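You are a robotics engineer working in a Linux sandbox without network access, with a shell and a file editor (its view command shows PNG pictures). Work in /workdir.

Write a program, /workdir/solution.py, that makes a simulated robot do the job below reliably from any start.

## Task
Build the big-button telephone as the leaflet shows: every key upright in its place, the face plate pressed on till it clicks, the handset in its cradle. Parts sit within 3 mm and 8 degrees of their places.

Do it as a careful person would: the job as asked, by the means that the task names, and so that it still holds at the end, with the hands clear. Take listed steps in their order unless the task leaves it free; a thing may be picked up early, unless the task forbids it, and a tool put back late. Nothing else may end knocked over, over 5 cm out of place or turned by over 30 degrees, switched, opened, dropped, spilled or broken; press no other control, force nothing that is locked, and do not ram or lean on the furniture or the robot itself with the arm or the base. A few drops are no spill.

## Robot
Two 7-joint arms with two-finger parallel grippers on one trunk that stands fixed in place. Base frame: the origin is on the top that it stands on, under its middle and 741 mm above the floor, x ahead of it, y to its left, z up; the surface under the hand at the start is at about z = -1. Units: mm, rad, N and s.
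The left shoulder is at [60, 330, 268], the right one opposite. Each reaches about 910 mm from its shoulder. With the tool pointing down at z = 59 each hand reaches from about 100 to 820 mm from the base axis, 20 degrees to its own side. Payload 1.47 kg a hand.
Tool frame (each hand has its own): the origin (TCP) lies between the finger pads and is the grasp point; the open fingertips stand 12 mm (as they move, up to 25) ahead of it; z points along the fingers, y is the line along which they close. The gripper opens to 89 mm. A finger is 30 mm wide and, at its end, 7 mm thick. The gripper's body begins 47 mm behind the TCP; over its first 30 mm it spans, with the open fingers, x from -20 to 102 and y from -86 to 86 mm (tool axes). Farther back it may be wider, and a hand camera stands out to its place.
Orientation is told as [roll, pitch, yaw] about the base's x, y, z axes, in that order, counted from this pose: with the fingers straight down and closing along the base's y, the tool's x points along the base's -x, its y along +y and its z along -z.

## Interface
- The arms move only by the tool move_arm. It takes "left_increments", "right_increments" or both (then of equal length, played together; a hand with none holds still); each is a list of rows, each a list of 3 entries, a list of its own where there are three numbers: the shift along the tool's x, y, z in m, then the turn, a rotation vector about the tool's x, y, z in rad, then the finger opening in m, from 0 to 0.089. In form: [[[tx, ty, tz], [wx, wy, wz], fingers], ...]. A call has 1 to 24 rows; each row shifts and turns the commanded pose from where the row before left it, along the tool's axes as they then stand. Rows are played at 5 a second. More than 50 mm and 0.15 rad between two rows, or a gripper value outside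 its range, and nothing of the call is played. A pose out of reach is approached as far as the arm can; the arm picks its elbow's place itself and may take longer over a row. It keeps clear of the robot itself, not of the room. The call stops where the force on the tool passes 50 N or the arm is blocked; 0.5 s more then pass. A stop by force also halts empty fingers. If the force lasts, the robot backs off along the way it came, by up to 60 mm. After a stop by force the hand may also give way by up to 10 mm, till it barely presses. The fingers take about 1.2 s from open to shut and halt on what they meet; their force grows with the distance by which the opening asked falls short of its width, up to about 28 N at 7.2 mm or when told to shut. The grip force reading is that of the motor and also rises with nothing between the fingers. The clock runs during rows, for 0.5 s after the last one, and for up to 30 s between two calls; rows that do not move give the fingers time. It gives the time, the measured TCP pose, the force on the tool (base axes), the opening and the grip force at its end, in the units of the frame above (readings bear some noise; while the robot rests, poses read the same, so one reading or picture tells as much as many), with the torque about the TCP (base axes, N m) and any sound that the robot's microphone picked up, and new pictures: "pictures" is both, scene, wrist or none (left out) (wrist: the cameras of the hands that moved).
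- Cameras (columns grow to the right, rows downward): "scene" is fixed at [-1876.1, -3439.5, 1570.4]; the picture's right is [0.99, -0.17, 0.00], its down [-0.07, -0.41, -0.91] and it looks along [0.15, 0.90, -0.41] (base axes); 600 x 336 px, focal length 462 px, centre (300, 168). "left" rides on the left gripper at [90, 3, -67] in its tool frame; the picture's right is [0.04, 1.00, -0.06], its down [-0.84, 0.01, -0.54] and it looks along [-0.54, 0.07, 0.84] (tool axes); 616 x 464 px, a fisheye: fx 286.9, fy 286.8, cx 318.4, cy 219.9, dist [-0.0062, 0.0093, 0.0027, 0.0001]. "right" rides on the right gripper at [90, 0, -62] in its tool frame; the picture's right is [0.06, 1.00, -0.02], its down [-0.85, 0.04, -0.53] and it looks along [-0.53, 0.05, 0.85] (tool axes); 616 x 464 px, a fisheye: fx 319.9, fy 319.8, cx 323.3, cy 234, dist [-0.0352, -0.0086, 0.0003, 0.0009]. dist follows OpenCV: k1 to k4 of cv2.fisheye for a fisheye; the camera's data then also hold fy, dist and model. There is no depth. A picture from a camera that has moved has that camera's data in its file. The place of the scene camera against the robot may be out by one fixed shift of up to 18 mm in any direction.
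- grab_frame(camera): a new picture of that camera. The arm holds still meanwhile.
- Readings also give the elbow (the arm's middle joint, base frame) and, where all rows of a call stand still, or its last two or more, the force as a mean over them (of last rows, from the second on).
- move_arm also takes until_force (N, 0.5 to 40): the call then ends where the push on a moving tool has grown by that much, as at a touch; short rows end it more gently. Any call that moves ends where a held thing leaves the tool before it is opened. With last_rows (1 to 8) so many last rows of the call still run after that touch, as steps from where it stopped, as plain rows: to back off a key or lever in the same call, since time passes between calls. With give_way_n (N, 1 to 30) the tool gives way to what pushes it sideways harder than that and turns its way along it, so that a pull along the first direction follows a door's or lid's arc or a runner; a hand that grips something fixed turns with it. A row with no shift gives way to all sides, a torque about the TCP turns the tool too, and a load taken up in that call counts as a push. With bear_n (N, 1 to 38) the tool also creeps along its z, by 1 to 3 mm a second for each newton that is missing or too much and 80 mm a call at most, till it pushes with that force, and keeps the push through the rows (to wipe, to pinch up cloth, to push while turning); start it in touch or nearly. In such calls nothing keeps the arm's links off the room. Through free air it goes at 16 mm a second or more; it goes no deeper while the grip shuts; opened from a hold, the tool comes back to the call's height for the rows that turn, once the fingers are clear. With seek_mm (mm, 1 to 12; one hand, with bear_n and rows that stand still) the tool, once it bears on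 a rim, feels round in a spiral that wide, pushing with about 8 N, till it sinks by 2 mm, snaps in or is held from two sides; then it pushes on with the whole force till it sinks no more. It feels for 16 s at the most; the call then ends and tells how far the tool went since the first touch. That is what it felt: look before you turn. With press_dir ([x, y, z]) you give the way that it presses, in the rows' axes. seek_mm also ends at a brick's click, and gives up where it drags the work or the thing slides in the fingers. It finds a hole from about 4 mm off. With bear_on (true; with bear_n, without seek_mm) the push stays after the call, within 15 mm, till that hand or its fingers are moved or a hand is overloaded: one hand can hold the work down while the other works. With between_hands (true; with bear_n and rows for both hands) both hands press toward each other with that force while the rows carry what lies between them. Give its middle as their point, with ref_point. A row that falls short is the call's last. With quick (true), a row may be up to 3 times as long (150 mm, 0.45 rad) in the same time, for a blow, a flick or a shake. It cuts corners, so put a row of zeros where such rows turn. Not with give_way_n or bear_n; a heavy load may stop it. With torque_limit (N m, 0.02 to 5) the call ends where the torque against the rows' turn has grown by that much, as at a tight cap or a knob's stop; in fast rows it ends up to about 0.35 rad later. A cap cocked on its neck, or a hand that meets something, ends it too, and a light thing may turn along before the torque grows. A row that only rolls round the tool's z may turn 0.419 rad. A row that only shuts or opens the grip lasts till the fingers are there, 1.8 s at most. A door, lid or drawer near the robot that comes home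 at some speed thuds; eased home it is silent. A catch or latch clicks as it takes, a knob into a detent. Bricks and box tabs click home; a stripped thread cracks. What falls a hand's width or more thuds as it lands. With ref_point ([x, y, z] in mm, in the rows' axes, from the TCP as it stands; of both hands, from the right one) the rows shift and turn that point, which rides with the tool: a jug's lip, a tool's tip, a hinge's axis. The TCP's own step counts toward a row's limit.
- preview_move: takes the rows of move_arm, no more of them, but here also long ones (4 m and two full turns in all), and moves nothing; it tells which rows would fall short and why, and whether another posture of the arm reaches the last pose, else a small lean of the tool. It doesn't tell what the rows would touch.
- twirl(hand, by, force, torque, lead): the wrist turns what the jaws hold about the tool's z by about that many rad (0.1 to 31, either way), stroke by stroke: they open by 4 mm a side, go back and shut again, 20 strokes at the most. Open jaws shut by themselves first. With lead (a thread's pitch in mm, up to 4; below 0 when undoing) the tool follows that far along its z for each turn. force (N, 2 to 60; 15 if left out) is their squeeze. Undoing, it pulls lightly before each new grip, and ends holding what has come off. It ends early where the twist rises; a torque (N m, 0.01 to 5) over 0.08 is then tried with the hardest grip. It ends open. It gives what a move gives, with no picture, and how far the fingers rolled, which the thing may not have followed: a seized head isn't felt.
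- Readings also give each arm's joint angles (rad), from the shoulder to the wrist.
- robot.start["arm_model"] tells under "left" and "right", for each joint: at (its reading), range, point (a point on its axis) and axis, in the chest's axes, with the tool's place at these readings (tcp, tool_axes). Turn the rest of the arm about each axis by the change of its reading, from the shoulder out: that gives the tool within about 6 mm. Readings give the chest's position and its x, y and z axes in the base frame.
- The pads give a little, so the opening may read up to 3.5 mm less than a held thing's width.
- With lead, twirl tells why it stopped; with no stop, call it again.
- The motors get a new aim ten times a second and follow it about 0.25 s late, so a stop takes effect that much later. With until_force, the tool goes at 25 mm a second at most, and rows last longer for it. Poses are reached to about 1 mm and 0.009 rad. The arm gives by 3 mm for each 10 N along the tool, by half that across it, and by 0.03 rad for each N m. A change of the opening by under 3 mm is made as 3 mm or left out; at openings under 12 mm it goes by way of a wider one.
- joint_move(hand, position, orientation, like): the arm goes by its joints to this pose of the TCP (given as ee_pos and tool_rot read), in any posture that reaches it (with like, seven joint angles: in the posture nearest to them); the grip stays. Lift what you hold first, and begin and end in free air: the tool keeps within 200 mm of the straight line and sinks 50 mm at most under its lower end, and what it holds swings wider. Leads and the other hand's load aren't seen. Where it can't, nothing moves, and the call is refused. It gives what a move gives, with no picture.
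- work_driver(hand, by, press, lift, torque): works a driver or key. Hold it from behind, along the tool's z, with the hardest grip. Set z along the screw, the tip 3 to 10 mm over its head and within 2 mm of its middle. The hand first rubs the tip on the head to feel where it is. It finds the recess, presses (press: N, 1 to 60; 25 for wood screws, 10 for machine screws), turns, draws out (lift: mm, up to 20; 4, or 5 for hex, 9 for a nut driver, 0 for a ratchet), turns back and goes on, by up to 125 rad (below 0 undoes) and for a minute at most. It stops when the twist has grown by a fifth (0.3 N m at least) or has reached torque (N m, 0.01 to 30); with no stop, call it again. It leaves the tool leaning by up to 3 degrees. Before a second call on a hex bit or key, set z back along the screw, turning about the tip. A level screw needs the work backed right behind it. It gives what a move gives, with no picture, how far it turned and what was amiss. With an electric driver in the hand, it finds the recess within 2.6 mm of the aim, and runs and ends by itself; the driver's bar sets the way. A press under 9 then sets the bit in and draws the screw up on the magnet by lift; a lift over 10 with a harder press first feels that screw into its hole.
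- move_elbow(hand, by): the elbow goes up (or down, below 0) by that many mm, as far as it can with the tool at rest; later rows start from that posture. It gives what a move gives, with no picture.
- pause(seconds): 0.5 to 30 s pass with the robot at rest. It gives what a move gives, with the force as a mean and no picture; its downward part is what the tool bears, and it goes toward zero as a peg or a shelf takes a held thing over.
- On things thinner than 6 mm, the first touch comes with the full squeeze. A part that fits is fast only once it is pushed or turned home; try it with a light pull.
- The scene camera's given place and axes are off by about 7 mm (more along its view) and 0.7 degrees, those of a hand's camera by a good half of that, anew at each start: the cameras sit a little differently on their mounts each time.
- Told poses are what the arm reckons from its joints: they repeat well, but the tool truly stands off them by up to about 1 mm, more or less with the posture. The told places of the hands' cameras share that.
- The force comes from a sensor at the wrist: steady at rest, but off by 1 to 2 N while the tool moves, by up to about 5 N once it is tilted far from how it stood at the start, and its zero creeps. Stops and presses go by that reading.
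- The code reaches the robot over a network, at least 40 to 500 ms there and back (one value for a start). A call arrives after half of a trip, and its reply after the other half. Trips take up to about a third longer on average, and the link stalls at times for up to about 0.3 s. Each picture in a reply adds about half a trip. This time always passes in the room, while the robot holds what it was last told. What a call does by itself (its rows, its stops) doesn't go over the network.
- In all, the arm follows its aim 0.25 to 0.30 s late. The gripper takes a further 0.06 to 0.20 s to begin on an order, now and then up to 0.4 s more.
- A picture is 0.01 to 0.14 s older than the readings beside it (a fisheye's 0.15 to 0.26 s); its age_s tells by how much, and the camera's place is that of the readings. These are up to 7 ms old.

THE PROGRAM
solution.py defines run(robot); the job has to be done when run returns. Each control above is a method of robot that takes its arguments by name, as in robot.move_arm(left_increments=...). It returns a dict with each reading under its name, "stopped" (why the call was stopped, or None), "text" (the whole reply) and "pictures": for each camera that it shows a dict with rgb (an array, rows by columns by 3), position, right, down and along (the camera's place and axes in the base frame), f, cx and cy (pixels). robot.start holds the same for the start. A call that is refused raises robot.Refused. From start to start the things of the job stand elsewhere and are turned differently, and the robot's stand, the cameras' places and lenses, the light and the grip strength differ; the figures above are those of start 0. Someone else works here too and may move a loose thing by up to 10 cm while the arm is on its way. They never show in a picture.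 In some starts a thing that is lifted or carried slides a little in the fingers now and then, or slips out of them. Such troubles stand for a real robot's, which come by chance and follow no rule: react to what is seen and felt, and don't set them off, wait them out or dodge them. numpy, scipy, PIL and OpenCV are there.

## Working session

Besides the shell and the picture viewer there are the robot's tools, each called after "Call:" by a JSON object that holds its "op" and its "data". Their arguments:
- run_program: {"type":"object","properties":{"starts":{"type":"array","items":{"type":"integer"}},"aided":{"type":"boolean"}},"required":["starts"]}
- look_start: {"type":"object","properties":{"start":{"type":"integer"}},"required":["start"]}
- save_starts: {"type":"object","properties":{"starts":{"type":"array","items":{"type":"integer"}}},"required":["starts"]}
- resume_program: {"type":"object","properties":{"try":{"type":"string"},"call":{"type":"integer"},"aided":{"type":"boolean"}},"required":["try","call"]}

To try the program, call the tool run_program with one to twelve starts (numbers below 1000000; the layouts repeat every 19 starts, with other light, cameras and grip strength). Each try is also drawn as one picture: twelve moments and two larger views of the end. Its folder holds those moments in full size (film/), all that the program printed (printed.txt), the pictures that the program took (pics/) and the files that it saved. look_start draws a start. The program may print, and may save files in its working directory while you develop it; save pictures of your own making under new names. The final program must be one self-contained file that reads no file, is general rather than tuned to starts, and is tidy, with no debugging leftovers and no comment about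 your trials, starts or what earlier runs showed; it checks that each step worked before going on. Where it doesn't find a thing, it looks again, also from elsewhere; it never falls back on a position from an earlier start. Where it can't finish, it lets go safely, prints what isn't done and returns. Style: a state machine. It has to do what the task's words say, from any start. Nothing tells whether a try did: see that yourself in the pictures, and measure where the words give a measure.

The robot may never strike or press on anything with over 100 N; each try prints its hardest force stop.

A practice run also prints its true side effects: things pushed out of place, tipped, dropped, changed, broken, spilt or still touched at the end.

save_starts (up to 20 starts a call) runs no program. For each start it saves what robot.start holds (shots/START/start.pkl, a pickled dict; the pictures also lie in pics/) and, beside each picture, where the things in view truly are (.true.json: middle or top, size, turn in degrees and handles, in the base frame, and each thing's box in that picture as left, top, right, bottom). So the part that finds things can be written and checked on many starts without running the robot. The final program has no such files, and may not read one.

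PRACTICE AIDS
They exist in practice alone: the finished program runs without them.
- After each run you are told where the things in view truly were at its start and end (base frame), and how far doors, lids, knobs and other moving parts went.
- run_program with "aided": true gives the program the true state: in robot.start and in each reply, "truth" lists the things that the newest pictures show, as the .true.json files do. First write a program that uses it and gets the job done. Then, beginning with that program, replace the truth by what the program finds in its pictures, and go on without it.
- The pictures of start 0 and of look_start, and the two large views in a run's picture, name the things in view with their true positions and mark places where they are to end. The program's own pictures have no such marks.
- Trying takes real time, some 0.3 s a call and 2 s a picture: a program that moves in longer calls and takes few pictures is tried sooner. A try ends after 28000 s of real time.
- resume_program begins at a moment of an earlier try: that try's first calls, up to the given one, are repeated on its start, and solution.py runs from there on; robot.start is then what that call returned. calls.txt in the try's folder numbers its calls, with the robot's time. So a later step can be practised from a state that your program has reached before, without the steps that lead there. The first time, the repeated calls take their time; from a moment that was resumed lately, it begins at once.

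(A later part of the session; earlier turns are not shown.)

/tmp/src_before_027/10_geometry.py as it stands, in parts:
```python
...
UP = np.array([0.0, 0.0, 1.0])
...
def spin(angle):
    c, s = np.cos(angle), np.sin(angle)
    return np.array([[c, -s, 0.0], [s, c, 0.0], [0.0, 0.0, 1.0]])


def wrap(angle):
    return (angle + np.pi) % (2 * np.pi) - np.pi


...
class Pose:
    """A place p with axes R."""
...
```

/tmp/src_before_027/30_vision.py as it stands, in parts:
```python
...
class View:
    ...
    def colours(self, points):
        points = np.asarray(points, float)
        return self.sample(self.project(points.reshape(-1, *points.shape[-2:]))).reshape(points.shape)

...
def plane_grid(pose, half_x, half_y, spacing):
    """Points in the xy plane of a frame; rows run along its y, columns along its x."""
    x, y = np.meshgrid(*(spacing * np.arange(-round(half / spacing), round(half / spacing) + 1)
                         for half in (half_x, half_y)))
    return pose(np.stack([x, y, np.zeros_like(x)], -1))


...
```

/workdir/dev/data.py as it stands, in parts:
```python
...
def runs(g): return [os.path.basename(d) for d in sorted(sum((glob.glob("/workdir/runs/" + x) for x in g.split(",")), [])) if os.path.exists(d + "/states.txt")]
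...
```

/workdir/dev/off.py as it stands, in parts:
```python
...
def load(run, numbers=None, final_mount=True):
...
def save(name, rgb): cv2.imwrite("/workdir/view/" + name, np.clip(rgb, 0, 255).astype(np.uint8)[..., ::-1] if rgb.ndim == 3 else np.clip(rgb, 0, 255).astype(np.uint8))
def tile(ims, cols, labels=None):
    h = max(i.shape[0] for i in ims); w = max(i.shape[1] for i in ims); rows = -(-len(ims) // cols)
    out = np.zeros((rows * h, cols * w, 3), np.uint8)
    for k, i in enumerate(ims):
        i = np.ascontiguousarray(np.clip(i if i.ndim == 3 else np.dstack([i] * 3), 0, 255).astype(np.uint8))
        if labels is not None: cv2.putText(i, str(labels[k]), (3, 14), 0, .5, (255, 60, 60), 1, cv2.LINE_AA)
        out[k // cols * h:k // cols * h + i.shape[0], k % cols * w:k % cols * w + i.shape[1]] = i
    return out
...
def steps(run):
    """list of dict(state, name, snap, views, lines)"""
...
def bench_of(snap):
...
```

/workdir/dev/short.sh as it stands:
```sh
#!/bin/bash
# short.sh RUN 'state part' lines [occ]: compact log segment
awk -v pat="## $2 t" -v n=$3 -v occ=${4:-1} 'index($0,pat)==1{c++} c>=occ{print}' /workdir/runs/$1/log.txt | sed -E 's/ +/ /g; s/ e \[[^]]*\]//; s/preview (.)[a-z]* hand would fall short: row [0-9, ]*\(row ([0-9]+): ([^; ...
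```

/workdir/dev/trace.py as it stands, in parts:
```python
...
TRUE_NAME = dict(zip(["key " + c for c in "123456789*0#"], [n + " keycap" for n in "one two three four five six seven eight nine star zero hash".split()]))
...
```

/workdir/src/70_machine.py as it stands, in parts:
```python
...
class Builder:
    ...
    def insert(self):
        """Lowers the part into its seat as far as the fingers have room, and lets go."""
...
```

Call:
{"op": "run_program", "data": {"starts": [119,120,126,130,131,132], "aided": false}}

```text
start 119: the program ran to its end; ended at 880 s after 504 calls; force stops 0; side effects: none; picture: runs/028_start119/film.png
truly, at the start (base frame, mm): telephone circuit board middle [479.0, -116.0, 11.0], turned -93.0 degrees; display module middle [465.0, -305.0, 8.0], turned 36.0 degrees; speaker capsule middle [475.0, 360.0, 5.0], turned 4.0 degrees; one keycap middle [459.0, 37.0, 6.0], turned -66.0 degrees; two keycap middle [319.0, -49.0, 6.0], turned 163.0 degrees; three keycap middle [394.0, -207.0, 6.0], turned -19.0 degrees; four keycap middle [49.0, -207.0, -2.0], turned -74.0 degrees; five keycap middle [509.0, -212.0, 6.0], turned 55.0 degrees; six keycap middle [489.0, -15.0, 6.0], turned 123.0 degrees; seven keycap middle [200.0, -146.0, 6.0], turned 110.0 degrees; eight keycap middle [467.0, 185.0, 6.0], turned 64.0 degrees; nine keycap middle [60.0, 81.0, -2.0], turned -158.0 degrees; star keycap middle [312.0, -167.0, 6.0], turned 5.0 degrees; zero keycap middle [61.0, -134.0, -2.0], turned -45.0 degrees; hash keycap middle [132.0, -225.0, -2.0], turned 81.0 degrees; cordless handset middle [345.0, 500.0, 20.0], turned -69.0 degrees
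truly, at the end (base frame, mm): display module middle [388.0, 72.0, 20.0], turned 91.0 degrees; speaker capsule middle [330.0, 176.0, 26.0], turned -37.0 degrees; one keycap middle [335.0, 104.0, 29.0], turned -90.0 degrees; two keycap middle [335.0, 72.0, 29.0], turned -90.0 degrees; three keycap middle [335.0, 39.0, 29.0], turned -89.0 degrees; four keycap middle [309.0, 104.0, 29.0], turned -90.0 degrees; five keycap middle [310.0, 71.0, 29.0], turned -90.0 degrees; six keycap middle [310.0, 38.0, 29.0], turned -89.0 degrees; seven keycap middle [284.0, 103.0, 29.0], turned -89.0 degrees; eight keycap middle [284.0, 71.0, 29.0], turned -90.0 degrees; nine keycap middle [284.0, 38.0, 29.0], turned -90.0 degrees; star keycap middle [258.0, 103.0, 29.0], turned -90.0 degrees; zero keycap middle [258.0, 71.0, 29.0], turned -90.0 degrees; hash keycap middle [258.0, 38.0, 29.0], turned -90.0 degrees; cordless handset middle [331.0, 174.0, 34.0], turned -90.0 degrees; face plate middle [331.0, 71.0, 30.0], turned -90.0 degrees

start 120: the program ran to its end; ended at 931 s after 534 calls; force stops 0; side effects: none; picture: runs/028_start120/film.png
truly, at the start (base frame, mm): telephone circuit board middle [484.0, -221.0, 10.0], turned -141.0 degrees; display module middle [376.0, -428.0, 7.0], turned -103.0 degrees; speaker capsule middle [433.0, 262.0, 4.0], turned -108.0 degrees; one keycap middle [331.0, -170.0, 5.0], turned 71.0 degrees; two keycap middle [456.0, 95.0, 5.0], turned 52.0 degrees; three keycap middle [226.0, -318.0, 5.0], turned -153.0 degrees; four keycap middle [199.0, -258.0, -2.0], turned 42.0 degrees; five keycap middle [443.0, -408.0, 5.0], turned 137.0 degrees; six keycap middle [335.0, -231.0, 5.0], turned 55.0 degrees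; seven keycap middle [299.0, -425.0, 5.0], turned 79.0 degrees; eight keycap middle [518.0, -425.0, 5.0], turned 128.0 degrees; nine keycap middle [273.0, -224.0, 5.0], turned -146.0 degrees; star keycap middle [223.0, -130.0, 5.0], turned 32.0 degrees; zero keycap middle [389.0, -145.0, 5.0], turned 132.0 degrees; hash keycap middle [136.0, -272.0, -2.0], turned -99.0 degrees; cordless handset middle [314.0, 410.0, 16.0], turned -117.0 degrees
truly, at the end (base frame, mm): telephone circuit board middle [385.0, -23.0, 13.0], turned -86.0 degrees; display module middle [385.0, -23.0, 19.0], turned -86.0 degrees; speaker capsule middle [324.0, 72.0, 25.0], turned -140.0 degrees; one keycap middle [333.0, 5.0, 27.0], turned -86.0 degrees; two keycap middle [335.0, -27.0, 27.0], turned -85.0 degrees; three keycap middle [338.0, -58.0, 27.0], turned -85.0 degrees; four keycap middle [309.0, 2.0, 27.0], turned -85.0 degrees; five keycap middle [311.0, -28.0, 27.0], turned -86.0 degrees; six keycap middle [314.0, -60.0, 27.0], turned -86.0 degrees; seven keycap middle [284.0, 1.0, 27.0], turned -86.0 degrees; eight keycap middle [286.0, -31.0, 27.0], turned -86.0 degrees; nine keycap middle [289.0, -61.0, 27.0], turned -86.0 degrees; star keycap middle [260.0, -1.0, 27.0], turned -85.0 degrees; zero keycap middle [262.0, -32.0, 27.0], turned -86.0 degrees; hash keycap middle [264.0, -64.0, 27.0], turned -85.0 degrees; cordless handset middle [325.0, 73.0, 32.0], turned 94.0 degrees

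start 126: the program ran to its end; ended at 1010 s after 496 calls; force stops 0; side effects: none; picture: runs/028_start126/film.png
truly, at the start (base frame, mm): telephone circuit board middle [433.0, -87.0, 15.0], turned 100.0 degrees; display module middle [422.0, -206.0, 12.0], turned -87.0 degrees; speaker capsule middle [477.0, 353.0, 9.0], turned 142.0 degrees; one keycap middle [514.0, -255.0, 7.0], turned -98.0 degrees; two keycap middle [364.0, -239.0, 11.0], turned 17.0 degrees; three keycap middle [445.0, 147.0, 11.0], turned -114.0 degrees; four keycap middle [169.0, -290.0, 3.0], turned -90.0 degrees; five keycap middle [327.0, -113.0, 11.0], turned -105.0 degrees; six keycap middle [475.0, 14.0, 11.0], turned 43.0 degrees; seven keycap middle [210.0, -183.0, 11.0], turned 134.0 degrees; eight keycap middle [305.0, -49.0, 11.0], turned -122.0 degrees; nine keycap middle [174.0, -79.0, 8.0], turned 3.0 degrees; star keycap middle [259.0, -76.0, 11.0], turned -3.0 degrees; zero keycap middle [272.0, -238.0, 11.0], turned -135.0 degrees; hash keycap middle [129.0, -236.0, 3.0], turned 157.0 degrees; cordless handset middle [274.0, 516.0, 21.0], turned -129.0 degrees
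truly, at the end (base frame, mm): display module middle [358.0, 97.0, 24.0], turned -87.0 degrees; speaker capsule middle [300.0, 193.0, 30.0], turned 108.0 degrees; one keycap middle [306.0, 126.0, 32.0], turned -88.0 degrees; two keycap middle [307.0, 95.0, 32.0], turned -87.0 degrees; three keycap middle [309.0, 65.0, 32.0], turned -88.0 degrees; four keycap middle [282.0, 125.0, 32.0], turned -88.0 degrees; five keycap middle [284.0, 94.0, 32.0], turned -88.0 degrees; six keycap middle [285.0, 63.0, 32.0], turned -88.0 degrees; seven keycap middle [258.0, 124.0, 32.0], turned -88.0 degrees; eight keycap middle [259.0, 93.0, 32.0], turned -88.0 degrees; nine keycap middle [260.0, 62.0, 32.0], turned -88.0 degrees; star keycap middle [234.0, 123.0, 32.0], turned -88.0 degrees; zero keycap middle [235.0, 92.0, 32.0], turned -88.0 degrees; hash keycap middle [236.0, 62.0, 32.0], turned -88.0 degrees; cordless handset middle [300.0, 194.0, 37.0], turned 92.0 degrees; face plate middle [304.0, 95.0, 33.0], turned -88.0 degrees

start 130: the program ran to its end; ended at 881 s after 508 calls; force stops 0; side effects: none; picture: runs/028_start130/film.png
truly, at the start (base frame, mm): telephone circuit board middle [456.0, -189.0, 18.0], turned 68.0 degrees; display module middle [494.0, -320.0, 15.0], turned 146.0 degrees; speaker capsule middle [511.0, 298.0, 11.0], turned 57.0 degrees; one keycap middle [448.0, 51.0, 13.0], turned 87.0 degrees; two keycap middle [473.0, 119.0, 13.0], turned -178.0 degrees; three keycap middle [348.0, -107.0, 13.0], turned 106.0 degrees; four keycap middle [203.0, -366.0, 13.0], turned 4.0 degrees; five keycap middle [378.0, -231.0, 13.0], turned 164.0 degrees; six keycap middle [246.0, -387.0, 13.0], turned 71.0 degrees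; seven keycap middle [488.0, -55.0, 13.0], turned -17.0 degrees; eight keycap middle [438.0, -402.0, 13.0], turned -176.0 degrees; nine keycap middle [223.0, -243.0, 13.0], turned -98.0 degrees; star keycap middle [185.0, -206.0, 13.0], turned 7.0 degrees; zero keycap middle [222.0, -97.0, 13.0], turned -6.0 degrees; hash keycap middle [188.0, -316.0, 13.0], turned -161.0 degrees; cordless handset middle [367.0, 386.0, 26.0], turned 85.0 degrees
truly, at the end (base frame, mm): display module middle [367.0, 11.0, 26.0], turned -92.0 degrees; speaker capsule middle [314.0, 114.0, 33.0], turned 19.0 degrees; one keycap middle [316.0, 45.0, 35.0], turned -92.0 degrees; two keycap middle [315.0, 13.0, 35.0], turned -92.0 degrees; three keycap middle [314.0, -19.0, 35.0], turned -92.0 degrees; four keycap middle [291.0, 45.0, 35.0], turned -92.0 degrees; five keycap middle [290.0, 13.0, 35.0], turned -92.0 degrees; six keycap middle [289.0, -19.0, 35.0], turned -92.0 degrees; seven keycap middle [266.0, 46.0, 35.0], turned -92.0 degrees; eight keycap middle [265.0, 14.0, 35.0], turned -92.0 degrees; nine keycap middle [264.0, -18.0, 35.0], turned -92.0 degrees; star keycap middle [241.0, 46.0, 35.0], turned -92.0 degrees; zero keycap middle [240.0, 14.0, 35.0], turned -92.0 degrees; hash keycap middle [239.0, -18.0, 35.0], turned -92.0 degrees; cordless handset middle [315.0, 114.0, 40.0], turned 88.0 degrees; face plate middle [311.0, 12.0, 36.0], turned -92.0 degrees

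start 131: the program ran to its end; ended at 896 s after 515 calls; force stops 0; side effects: none; picture: runs/028_start131/film.png
truly, at the start (base frame, mm): telephone circuit board middle [478.0, -125.0, 13.0], turned -147.0 degrees; display module middle [449.0, -229.0, 12.0], turned -164.0 degrees; speaker capsule middle [436.0, 417.0, 8.0], turned -116.0 degrees; one keycap middle [554.0, -252.0, 6.0], turned -134.0 degrees; two keycap middle [356.0, -27.0, 10.0], turned -141.0 degrees; three keycap middle [211.0, -312.0, 10.0], turned 129.0 degrees; four keycap middle [372.0, -311.0, 10.0], turned 64.0 degrees; five keycap middle [478.0, 117.0, 10.0], turned -43.0 degrees; six keycap middle [514.0, -1.0, 10.0], turned -113.0 degrees; seven keycap middle [114.0, -191.0, 2.0], turned -161.0 degrees; eight keycap middle [274.0, -255.0, 10.0], turned -101.0 degrees; nine keycap middle [78.0, 32.0, 2.0], turned 78.0 degrees; star keycap middle [324.0, -75.0, 10.0], turned -151.0 degrees; zero keycap middle [288.0, -335.0, 10.0], turned -54.0 degrees; hash keycap middle [154.0, -124.0, 2.0], turned -79.0 degrees; cordless handset middle [328.0, 484.0, 21.0], turned -180.0 degrees
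truly, at the end (base frame, mm): display module middle [386.0, 72.0, 24.0], turned -88.0 degrees; speaker capsule middle [324.0, 172.0, 30.0], turned -150.0 degrees; one keycap middle [332.0, 102.0, 32.0], turned -87.0 degrees; two keycap middle [333.0, 70.0, 32.0], turned -87.0 degrees; three keycap middle [335.0, 37.0, 32.0], turned -87.0 degrees; four keycap middle [307.0, 101.0, 32.0], turned -87.0 degrees; five keycap middle [308.0, 69.0, 32.0], turned -87.0 degrees; six keycap middle [310.0, 36.0, 32.0], turned -87.0 degrees; seven keycap middle [281.0, 99.0, 32.0], turned -87.0 degrees; eight keycap middle [283.0, 67.0, 32.0], turned -87.0 degrees; nine keycap middle [284.0, 34.0, 32.0], turned -87.0 degrees; star keycap middle [256.0, 98.0, 32.0], turned -87.0 degrees; zero keycap middle [257.0, 66.0, 32.0], turned -87.0 degrees; hash keycap middle [259.0, 33.0, 32.0], turned -87.0 degrees; cordless handset middle [324.0, 172.0, 37.0], turned 92.0 degrees; face plate middle [329.0, 69.0, 33.0], turned -88.0 degrees

start 132: the program ran to its end; ended at 941 s after 549 calls; force stops 0; side effects: none; picture: runs/028_start132/film.png
truly, at the start (base frame, mm): telephone circuit board middle [419.0, -92.0, 16.0], turned -92.0 degrees; display module middle [438.0, -245.0, 14.0], turned -127.0 degrees; speaker capsule middle [365.0, 358.0, 10.0], turned -20.0 degrees; one keycap middle [250.0, -29.0, 12.0], turned 38.0 degrees; two keycap middle [314.0, -319.0, 12.0], turned -11.0 degrees; three keycap middle [329.0, -106.0, 12.0], turned -67.0 degrees; four keycap middle [366.0, -238.0, 12.0], turned -117.0 degrees; five keycap middle [276.0, -272.0, 12.0], turned -125.0 degrees; six keycap middle [424.0, 100.0, 12.0], turned -43.0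 degrees; seven keycap middle [129.0, -145.0, 4.0], turned 125.0 degrees; eight keycap middle [190.0, -74.0, 12.0], turned 151.0 degrees; nine keycap middle [125.0, 15.0, 4.0], turned 27.0 degrees; star keycap middle [395.0, 162.0, 12.0], turned 134.0 degrees; hash keycap middle [240.0, -110.0, 12.0], turned -157.0 degrees; cordless handset middle [295.0, 517.0, 22.0], turned -27.0 degrees; face plate middle [251.0, 317.0, 20.0], turned -87.0 degrees
truly, at the end (base frame, mm): display module middle [328.0, 87.0, 25.0], turned -89.0 degrees; speaker capsule middle [272.0, 184.0, 31.0], turned -62.0 degrees; one keycap middle [278.0, 115.0, 33.0], turned -89.0 degrees; two keycap middle [278.0, 85.0, 33.0], turned -89.0 degrees; three keycap middle [279.0, 53.0, 33.0], turned -89.0 degrees; four keycap middle [253.0, 115.0, 33.0], turned -89.0 degrees; five keycap middle [254.0, 83.0, 33.0], turned -89.0 degrees; six keycap middle [254.0, 52.0, 33.0], turned -89.0 degrees; seven keycap middle [228.0, 114.0, 33.0], turned -89.0 degrees; eight keycap middle [229.0, 83.0, 33.0], turned -88.0 degrees; nine keycap middle [230.0, 52.0, 33.0], turned -89.0 degrees; star keycap middle [204.0, 113.0, 33.0], turned -89.0 degrees; zero keycap middle [205.0, 82.0, 33.0], turned -89.0 degrees; hash keycap middle [205.0, 52.0, 33.0], turned -88.0 degrees; cordless handset middle [272.0, 184.0, 38.0], turned -89.0 degrees; face plate middle [274.0, 84.0, 34.0], turned -88.0 degrees
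```

```bash
cd /workdir && export OMP_NUM_THREADS=1 OPENBLAS_NUM_THREADS=1 && python3 dev/summ.py '028*' | cut -c1-260; for r in runs/028*; do awk '/## press face plate/{p=1} p&&/press \[/{print; exit}' $r/log.txt; done
```

```text
== 028_start119 withdraw  t876.3 cpu 51 real 1137 | felt -0.1 0.7 | cal 0.94 0.93 0.71 | previews 0 | seeks 2  | aside 9
== 028_start120 withdraw  t927.3 cpu 65 real 1217 | felt -0.4 1.0 | cal 0.90 0.90 0.73 | previews 6 | seeks  | aside #
== 028_start126 withdraw  t1003.2 cpu 62 real 1272 | felt -0.4 0.6 | cal 0.94 0.93 0.81 | previews 0 | seeks 5 6  | aside
    ! display, inspect: not where it was 
== 028_start130 withdraw  t877.6 cpu 63 real 1167 | felt 1.0 0.4 | cal 0.88 0.88 0.73 | previews 0 | seeks 3 9  | aside
    ! key #, pick: the fingers met something 
== 028_start131 withdraw  t890.4 cpu 54 real 1095 | felt -0.5 0.6 | cal 0.97 0.94 0.81 | previews 0 | seeks 4  | aside 9
== 028_start132 withdraw  t935.7 cpu 92 real 1160 | felt 0.4 0.5 | cal 0.94 0.94 0.88 | previews 0 | seeks  | aside #
    odd: 7 hold 0.99 [0.5 0.3 2.8] 0
    ! key #, align: stopped in row 3 (left hand): the held thing left the tool; the commanded pose is now the measured one 
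    press [1.6 1.4 1.  0.9 0.3] [ 1.3 -0.6 29.8] True
    press [ 1.3  1.   0.4 -0.2] [ 0.9  0.  23.1] True
    press [1.7 1.5 1.  0.3] [ 1.2 -0.1 22.8] True
    press [1.8 1.5 0.4] [ 0.7  0.1 15.4] True
    press [ 1.2  1.1  0.6  0.5 -0.2] [ 0.7 -1.2 29.6] True
    press [1.7 1.5 1.  0.4] [-1.7  0.1 24.1] True
```

View /workdir/runs/028_start120/film.png

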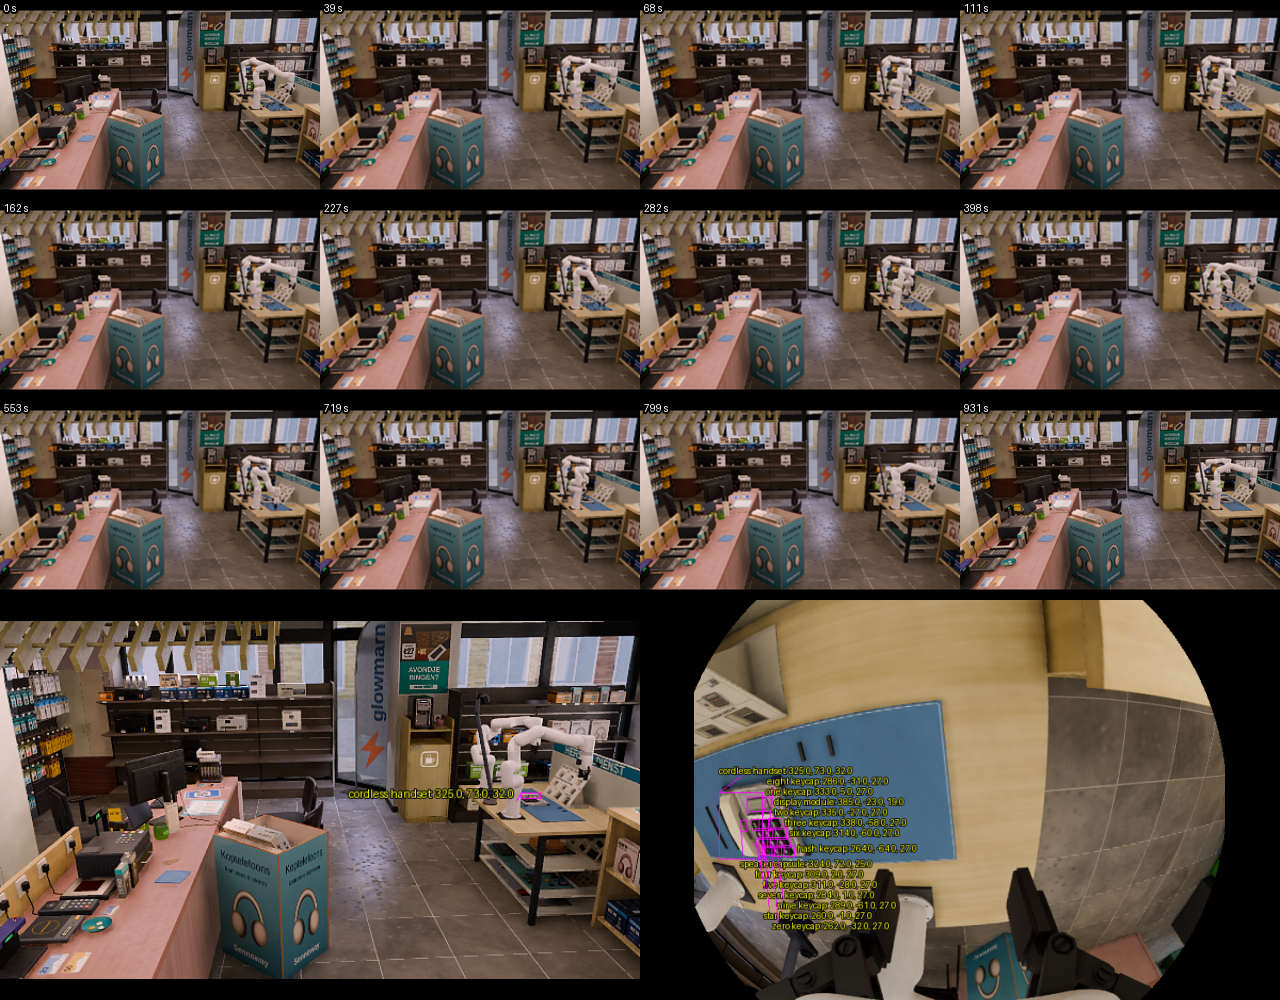

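```bash
cd /workdir && cat > dev/ends.py <<'EOF'
"""ends.py GLOB : the last picture of each run"""
import sys; sys.path.insert(0, "/workdir/dev")
from off import *
ims, labels = [], []
for d in sorted(sum((glob.glob("/workdir/runs/" + g) for g in sys.argv[1].split(",")), [])):
    f = sorted(glob.glob(d + "/pics/*.png"), key=lambda f: int(os.path.basename(f).split("_")[0]))[-1]
    ims.append(cv2.resize(cv2.imread(f)[..., ::-1], None, fx=.6, fy=.6, interpolation=cv2.INTER_AREA)); labels.append(d.split("_")[-1])
save("a.png", tile(ims, 3 if len(ims) < 7 else 4, labels))
EOF
python3 dev/ends.py '028*'; dev/short.sh 028_start130 'pick key #' 22 | cut -c1-150
```

```text
## pick key # t758.3
 mv l t760.6 n5 [ 187.8 -315.6 59.8] rot [ 0.1 -0.6 -161.2] F [ 0.5 0.2 -0.4] w 35.2 0.1 q [ 1.1 0.9 0.3 1.3 -0.3 1. 1.9] 
 view 73 
 free 0.98 (187.6, -316.1, 7.1) yaw -161.2 tilt 0.9
 pick 0.97 (187.7, -316.0, 7.2) yaw -161.4 tilt 0.0 
 grasp lean 0.00 width 19.2 open 35 rough 0 left 0.00
 mv l t761.7 n1 [ 187.8 -315.7 59.9] rot [ 0.1 -0.6 -161.2] F [ 0.5 0.1 -0.3] w 35.2 0.1 q [ 1.1 0.9 0.3 1.3 -0.3 1. 1.9] 
 mv l t762.8 n3 [ 187.9 -315.8 55.9] rot [ 0.1 -0.6 -161.2] F [ 0.4 0.3 -0.5] w 35.2 0.0 q [ 1.1 0.9 0.3 1.3 -0.3 1. 1.9] {'until_force': 5.0} ["left 
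key #, pick: the fingers met something
## regroup key # t762.8
## inspect key # t762.8
 mv l t765.2 n7 [ 188.9 -315.4 90.4] rot [ -0.2 -10.3 -161.4] F [ 0.5 0.3 -0.6] w 35.2 0.0 q [ 1. 0.8 0.5 1.3 -0.2 1. 1.7] 
 view 74 
 note key # (188.1, -316.0, 7.3) yaw -161.2 tilt 0.8 0.99
## pick key # t765.2
 mv l t767.5 n5 [ 189. -315.3 60.9] rot [ 0.6 -10.2 -161.5] F [ 0.4 0.1 -0.3] w 35.2 0.1 q [ 1. 0.9 0.5 1.4 -0.2 1. 1.7] 
 view 75 
 free 0.92 (188.1, -316.1, 7.5) yaw -161.4 tilt 1.0
 pick 0.92 (188.1, -315.8, 7.5) yaw -161.6 tilt 0.0 
 grasp lean -0.18 width 19.2 open 35 rough 0 left 0.00
 mv l t768.7 n1 [ 190. -315.3 61.9] rot [ 0.1 -10. -161.9] F [ 0.2 0.2 -0.2] w 35.2 0.1 q [ 1. 0.9 0.5 1.3 -0.2 1. 1.7] 
 mv l t770.2 n3 [ 189.9 -315. 41.6] rot [ 0.1 -10. -161.9] F [ 0.4 0.4 -0.4] w 35.2 0.1 q [ 1. 0.9 0.4 1.3 -0.2 0.9 1.7] {'until_force': 5.0} 
```

View /workdir/view/a.png

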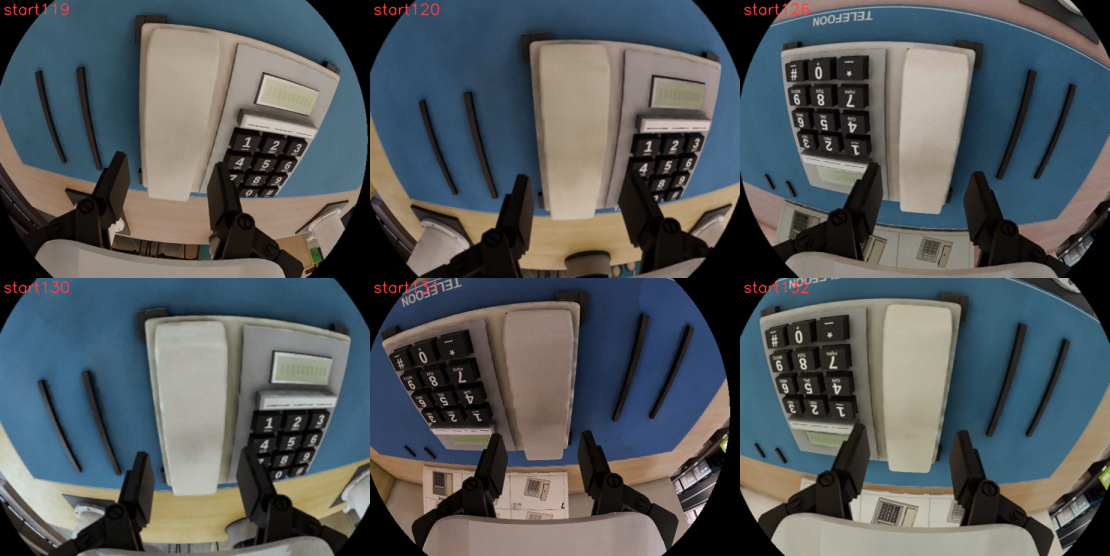

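```bash
cd /workdir && export OMP_NUM_THREADS=1 OPENBLAS_NUM_THREADS=1; cat > /tmp/v.py <<'EOF'
import sys; sys.path.insert(0, "/workdir/dev")
from data import *
D=[];H=[]
for run in runs("014*,016*"):
    S=steps(run)
    for name,L,(hx,hy,sp) in (("display",D,(37,17,.12)),("handset",H,(27,95,.31))):
        for a,b in zip(S,S[1:]):
            if a["state"]=="inspect" and a["name"]==name and b["state"]=="pick" and a["views"]:
                v=load(run,a["views"])[a["views"][-1]]; B,p=bench_of(b["snap"]); t=v.truth.get(TRUE_NAME[name])
                if not t: continue
                P=p.pose
                if abs(wrap(np.radians(t["yaw"])-P.yaw))>1.5: P=P@Pose(R=spin(np.pi))
                g=plane_grid(Pose(),hx,hy,sp)*p.scale+p.size*UP
                im=v.colours(P(g))[::-1]; L.append(im/im.mean()*140); break
print(len(D),len(H))
d=np.median(D,0); h=np.rot90(np.median(H,0))
save("a.png",tile([d,128+4*(d-d[::-1,::-1]),h,128+4*(h-h[::-1,::-1])],2))
EOF
python3 /tmp/v.py
```

```text
19 9
```

View /workdir/view/a.png

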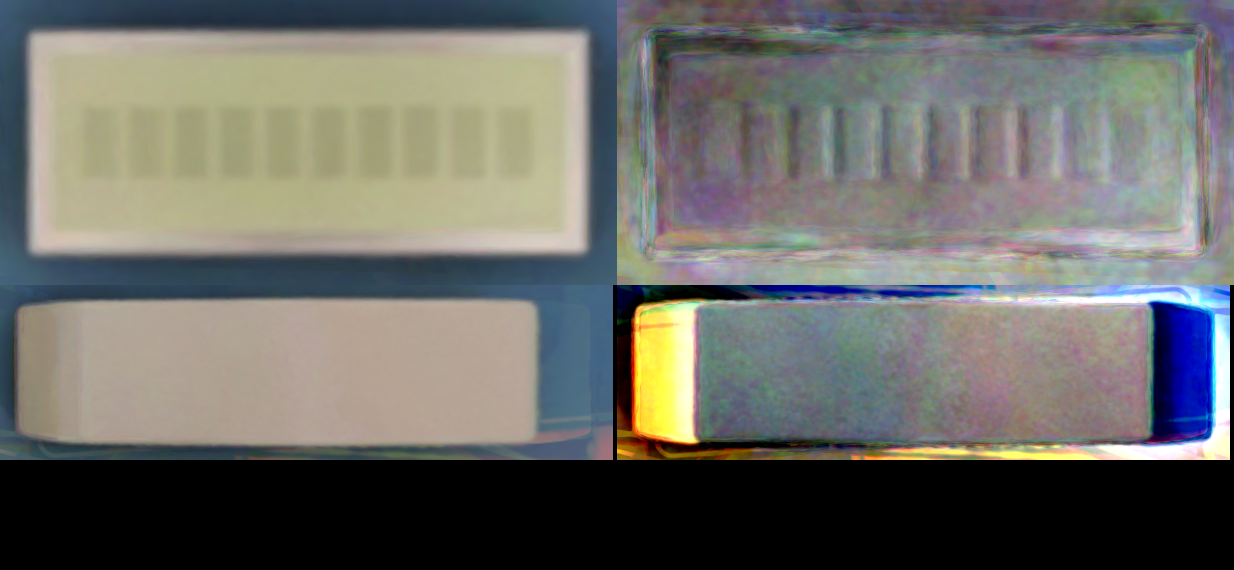

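```bash
cd /workdir && ls && wc -l src/* && cat dev/build.sh && cat dev/drops.py && ls runs 2>/dev/null | tail -5
```

```text
__pycache__
dev
pics
runs
shots
solution.py
src
start0
view
   155 src/10_geometry.py
   214 src/20_arm.py
   214 src/30_vision.py
    71 src/40_housing.py
   389 src/45_parts.py
    98 src/47_tumbled.py
   166 src/50_bench.py
   232 src/60_pilot.py
   496 src/70_machine.py
  2035 total
#!/bin/bash
# usage: build.sh final | dev [extra files]
cd /workdir
mode=$1; shift
if [ "$mode" = final ]; then
  cat src/*.py | grep -v '# DEV$' > solution.py
else
  cat src/*.py dev/trace.py "$@" > solution.py
fi
python3 -m py_compile solution.py && wc -l solution.py

# practice drops: each listed part is let go once, on the move, somewhere over or near the housing
DROPPED = set(); RNG = [None]; WHICH = "key"
def HOOK(b, state):
    RNG[0] = rng = RNG[0] or np.random.default_rng(int(abs(b.robot.start["pictures"]["left"]["f"]) * 1000))
    p = b.part
    if state is State.ALIGN and re.match(WHICH, p.name) and p not in DROPPED:
        DROPPED.add(p); H = b.bench.housing; arm = b.arm; g = b.grasp; kind = rng.choice(4, p=[.3, .35, .2, .15])
        yaws = b.planner.placings(g, arm.twist_now())
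        if not yaws: return state
        T = g.tool_for(H.spot(p.SEAT * (1, 1, 0) + p.HOVER) @ Pose(R=spin(yaws[0][1])))
        if kind == 2: T = T.moved(H.spot(rng.uniform(-100, 100, 3) * (1, 1, 0)).p - b.bench.seat(p).p + 12 * UP)
        if kind == 3 and p in b.bench.keys: T = arm.aim.raised(25) @ Pose(R=turn((0, 1.1, 0)))
        way = b.planner.route(arm, T, g.points())
        if not way: return state
        over = [i for i, q in enumerate(way) if (abs(H.pose.local(q(g.held.p))[:2]) < 105 + p.size.max() / 4).all()] or [len(way) - 1]
        at = len(way) - 1 if kind > 1 else over[-1] - rng.integers(0, 3) if kind == 0 else rng.choice(over)
        way = way[:at + 2]
        if len(way) > 8: b.follow(way[:-8])
        rows = arm.rows(way[-8:])
        for r in rows[-(len(way) - at):]: r[2] = (g.width + 8) / 1000
        arm.reply = b.robot.move_arm(**{arm.side + "_increments": rows}); arm.aim = arm.pose; arm.grip(0.); b.last_seen = arm.pose(g.held.p)
        arm.look(); print("    DROP", kind, p.name, b.last_seen, TRUTH.get(TRUE_NAME[p.name]))
        return b.recover(state, Setback("practice drop"))
    if p and not b.holding and (state is State.WITHDRAW or b.setbacks[p] > 8 or b.steps[p] > 70) and not p.seated:
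        print("GAVE UP", p.name); return State.WITHDRAW
    if p and p.name == "face plate" and WHICH == "key": return State.WITHDRAW
    return state
_snap = snapshot
def snapshot(b, state):
    keep = b.bench.parts; b.bench.all = getattr(b.bench, "all", list(keep)); b.bench.parts = b.bench.all
    try: return _snap(b, state)
    finally: b.bench.parts = keep
028_start120
028_start126
028_start130
028_start131
028_start132
```

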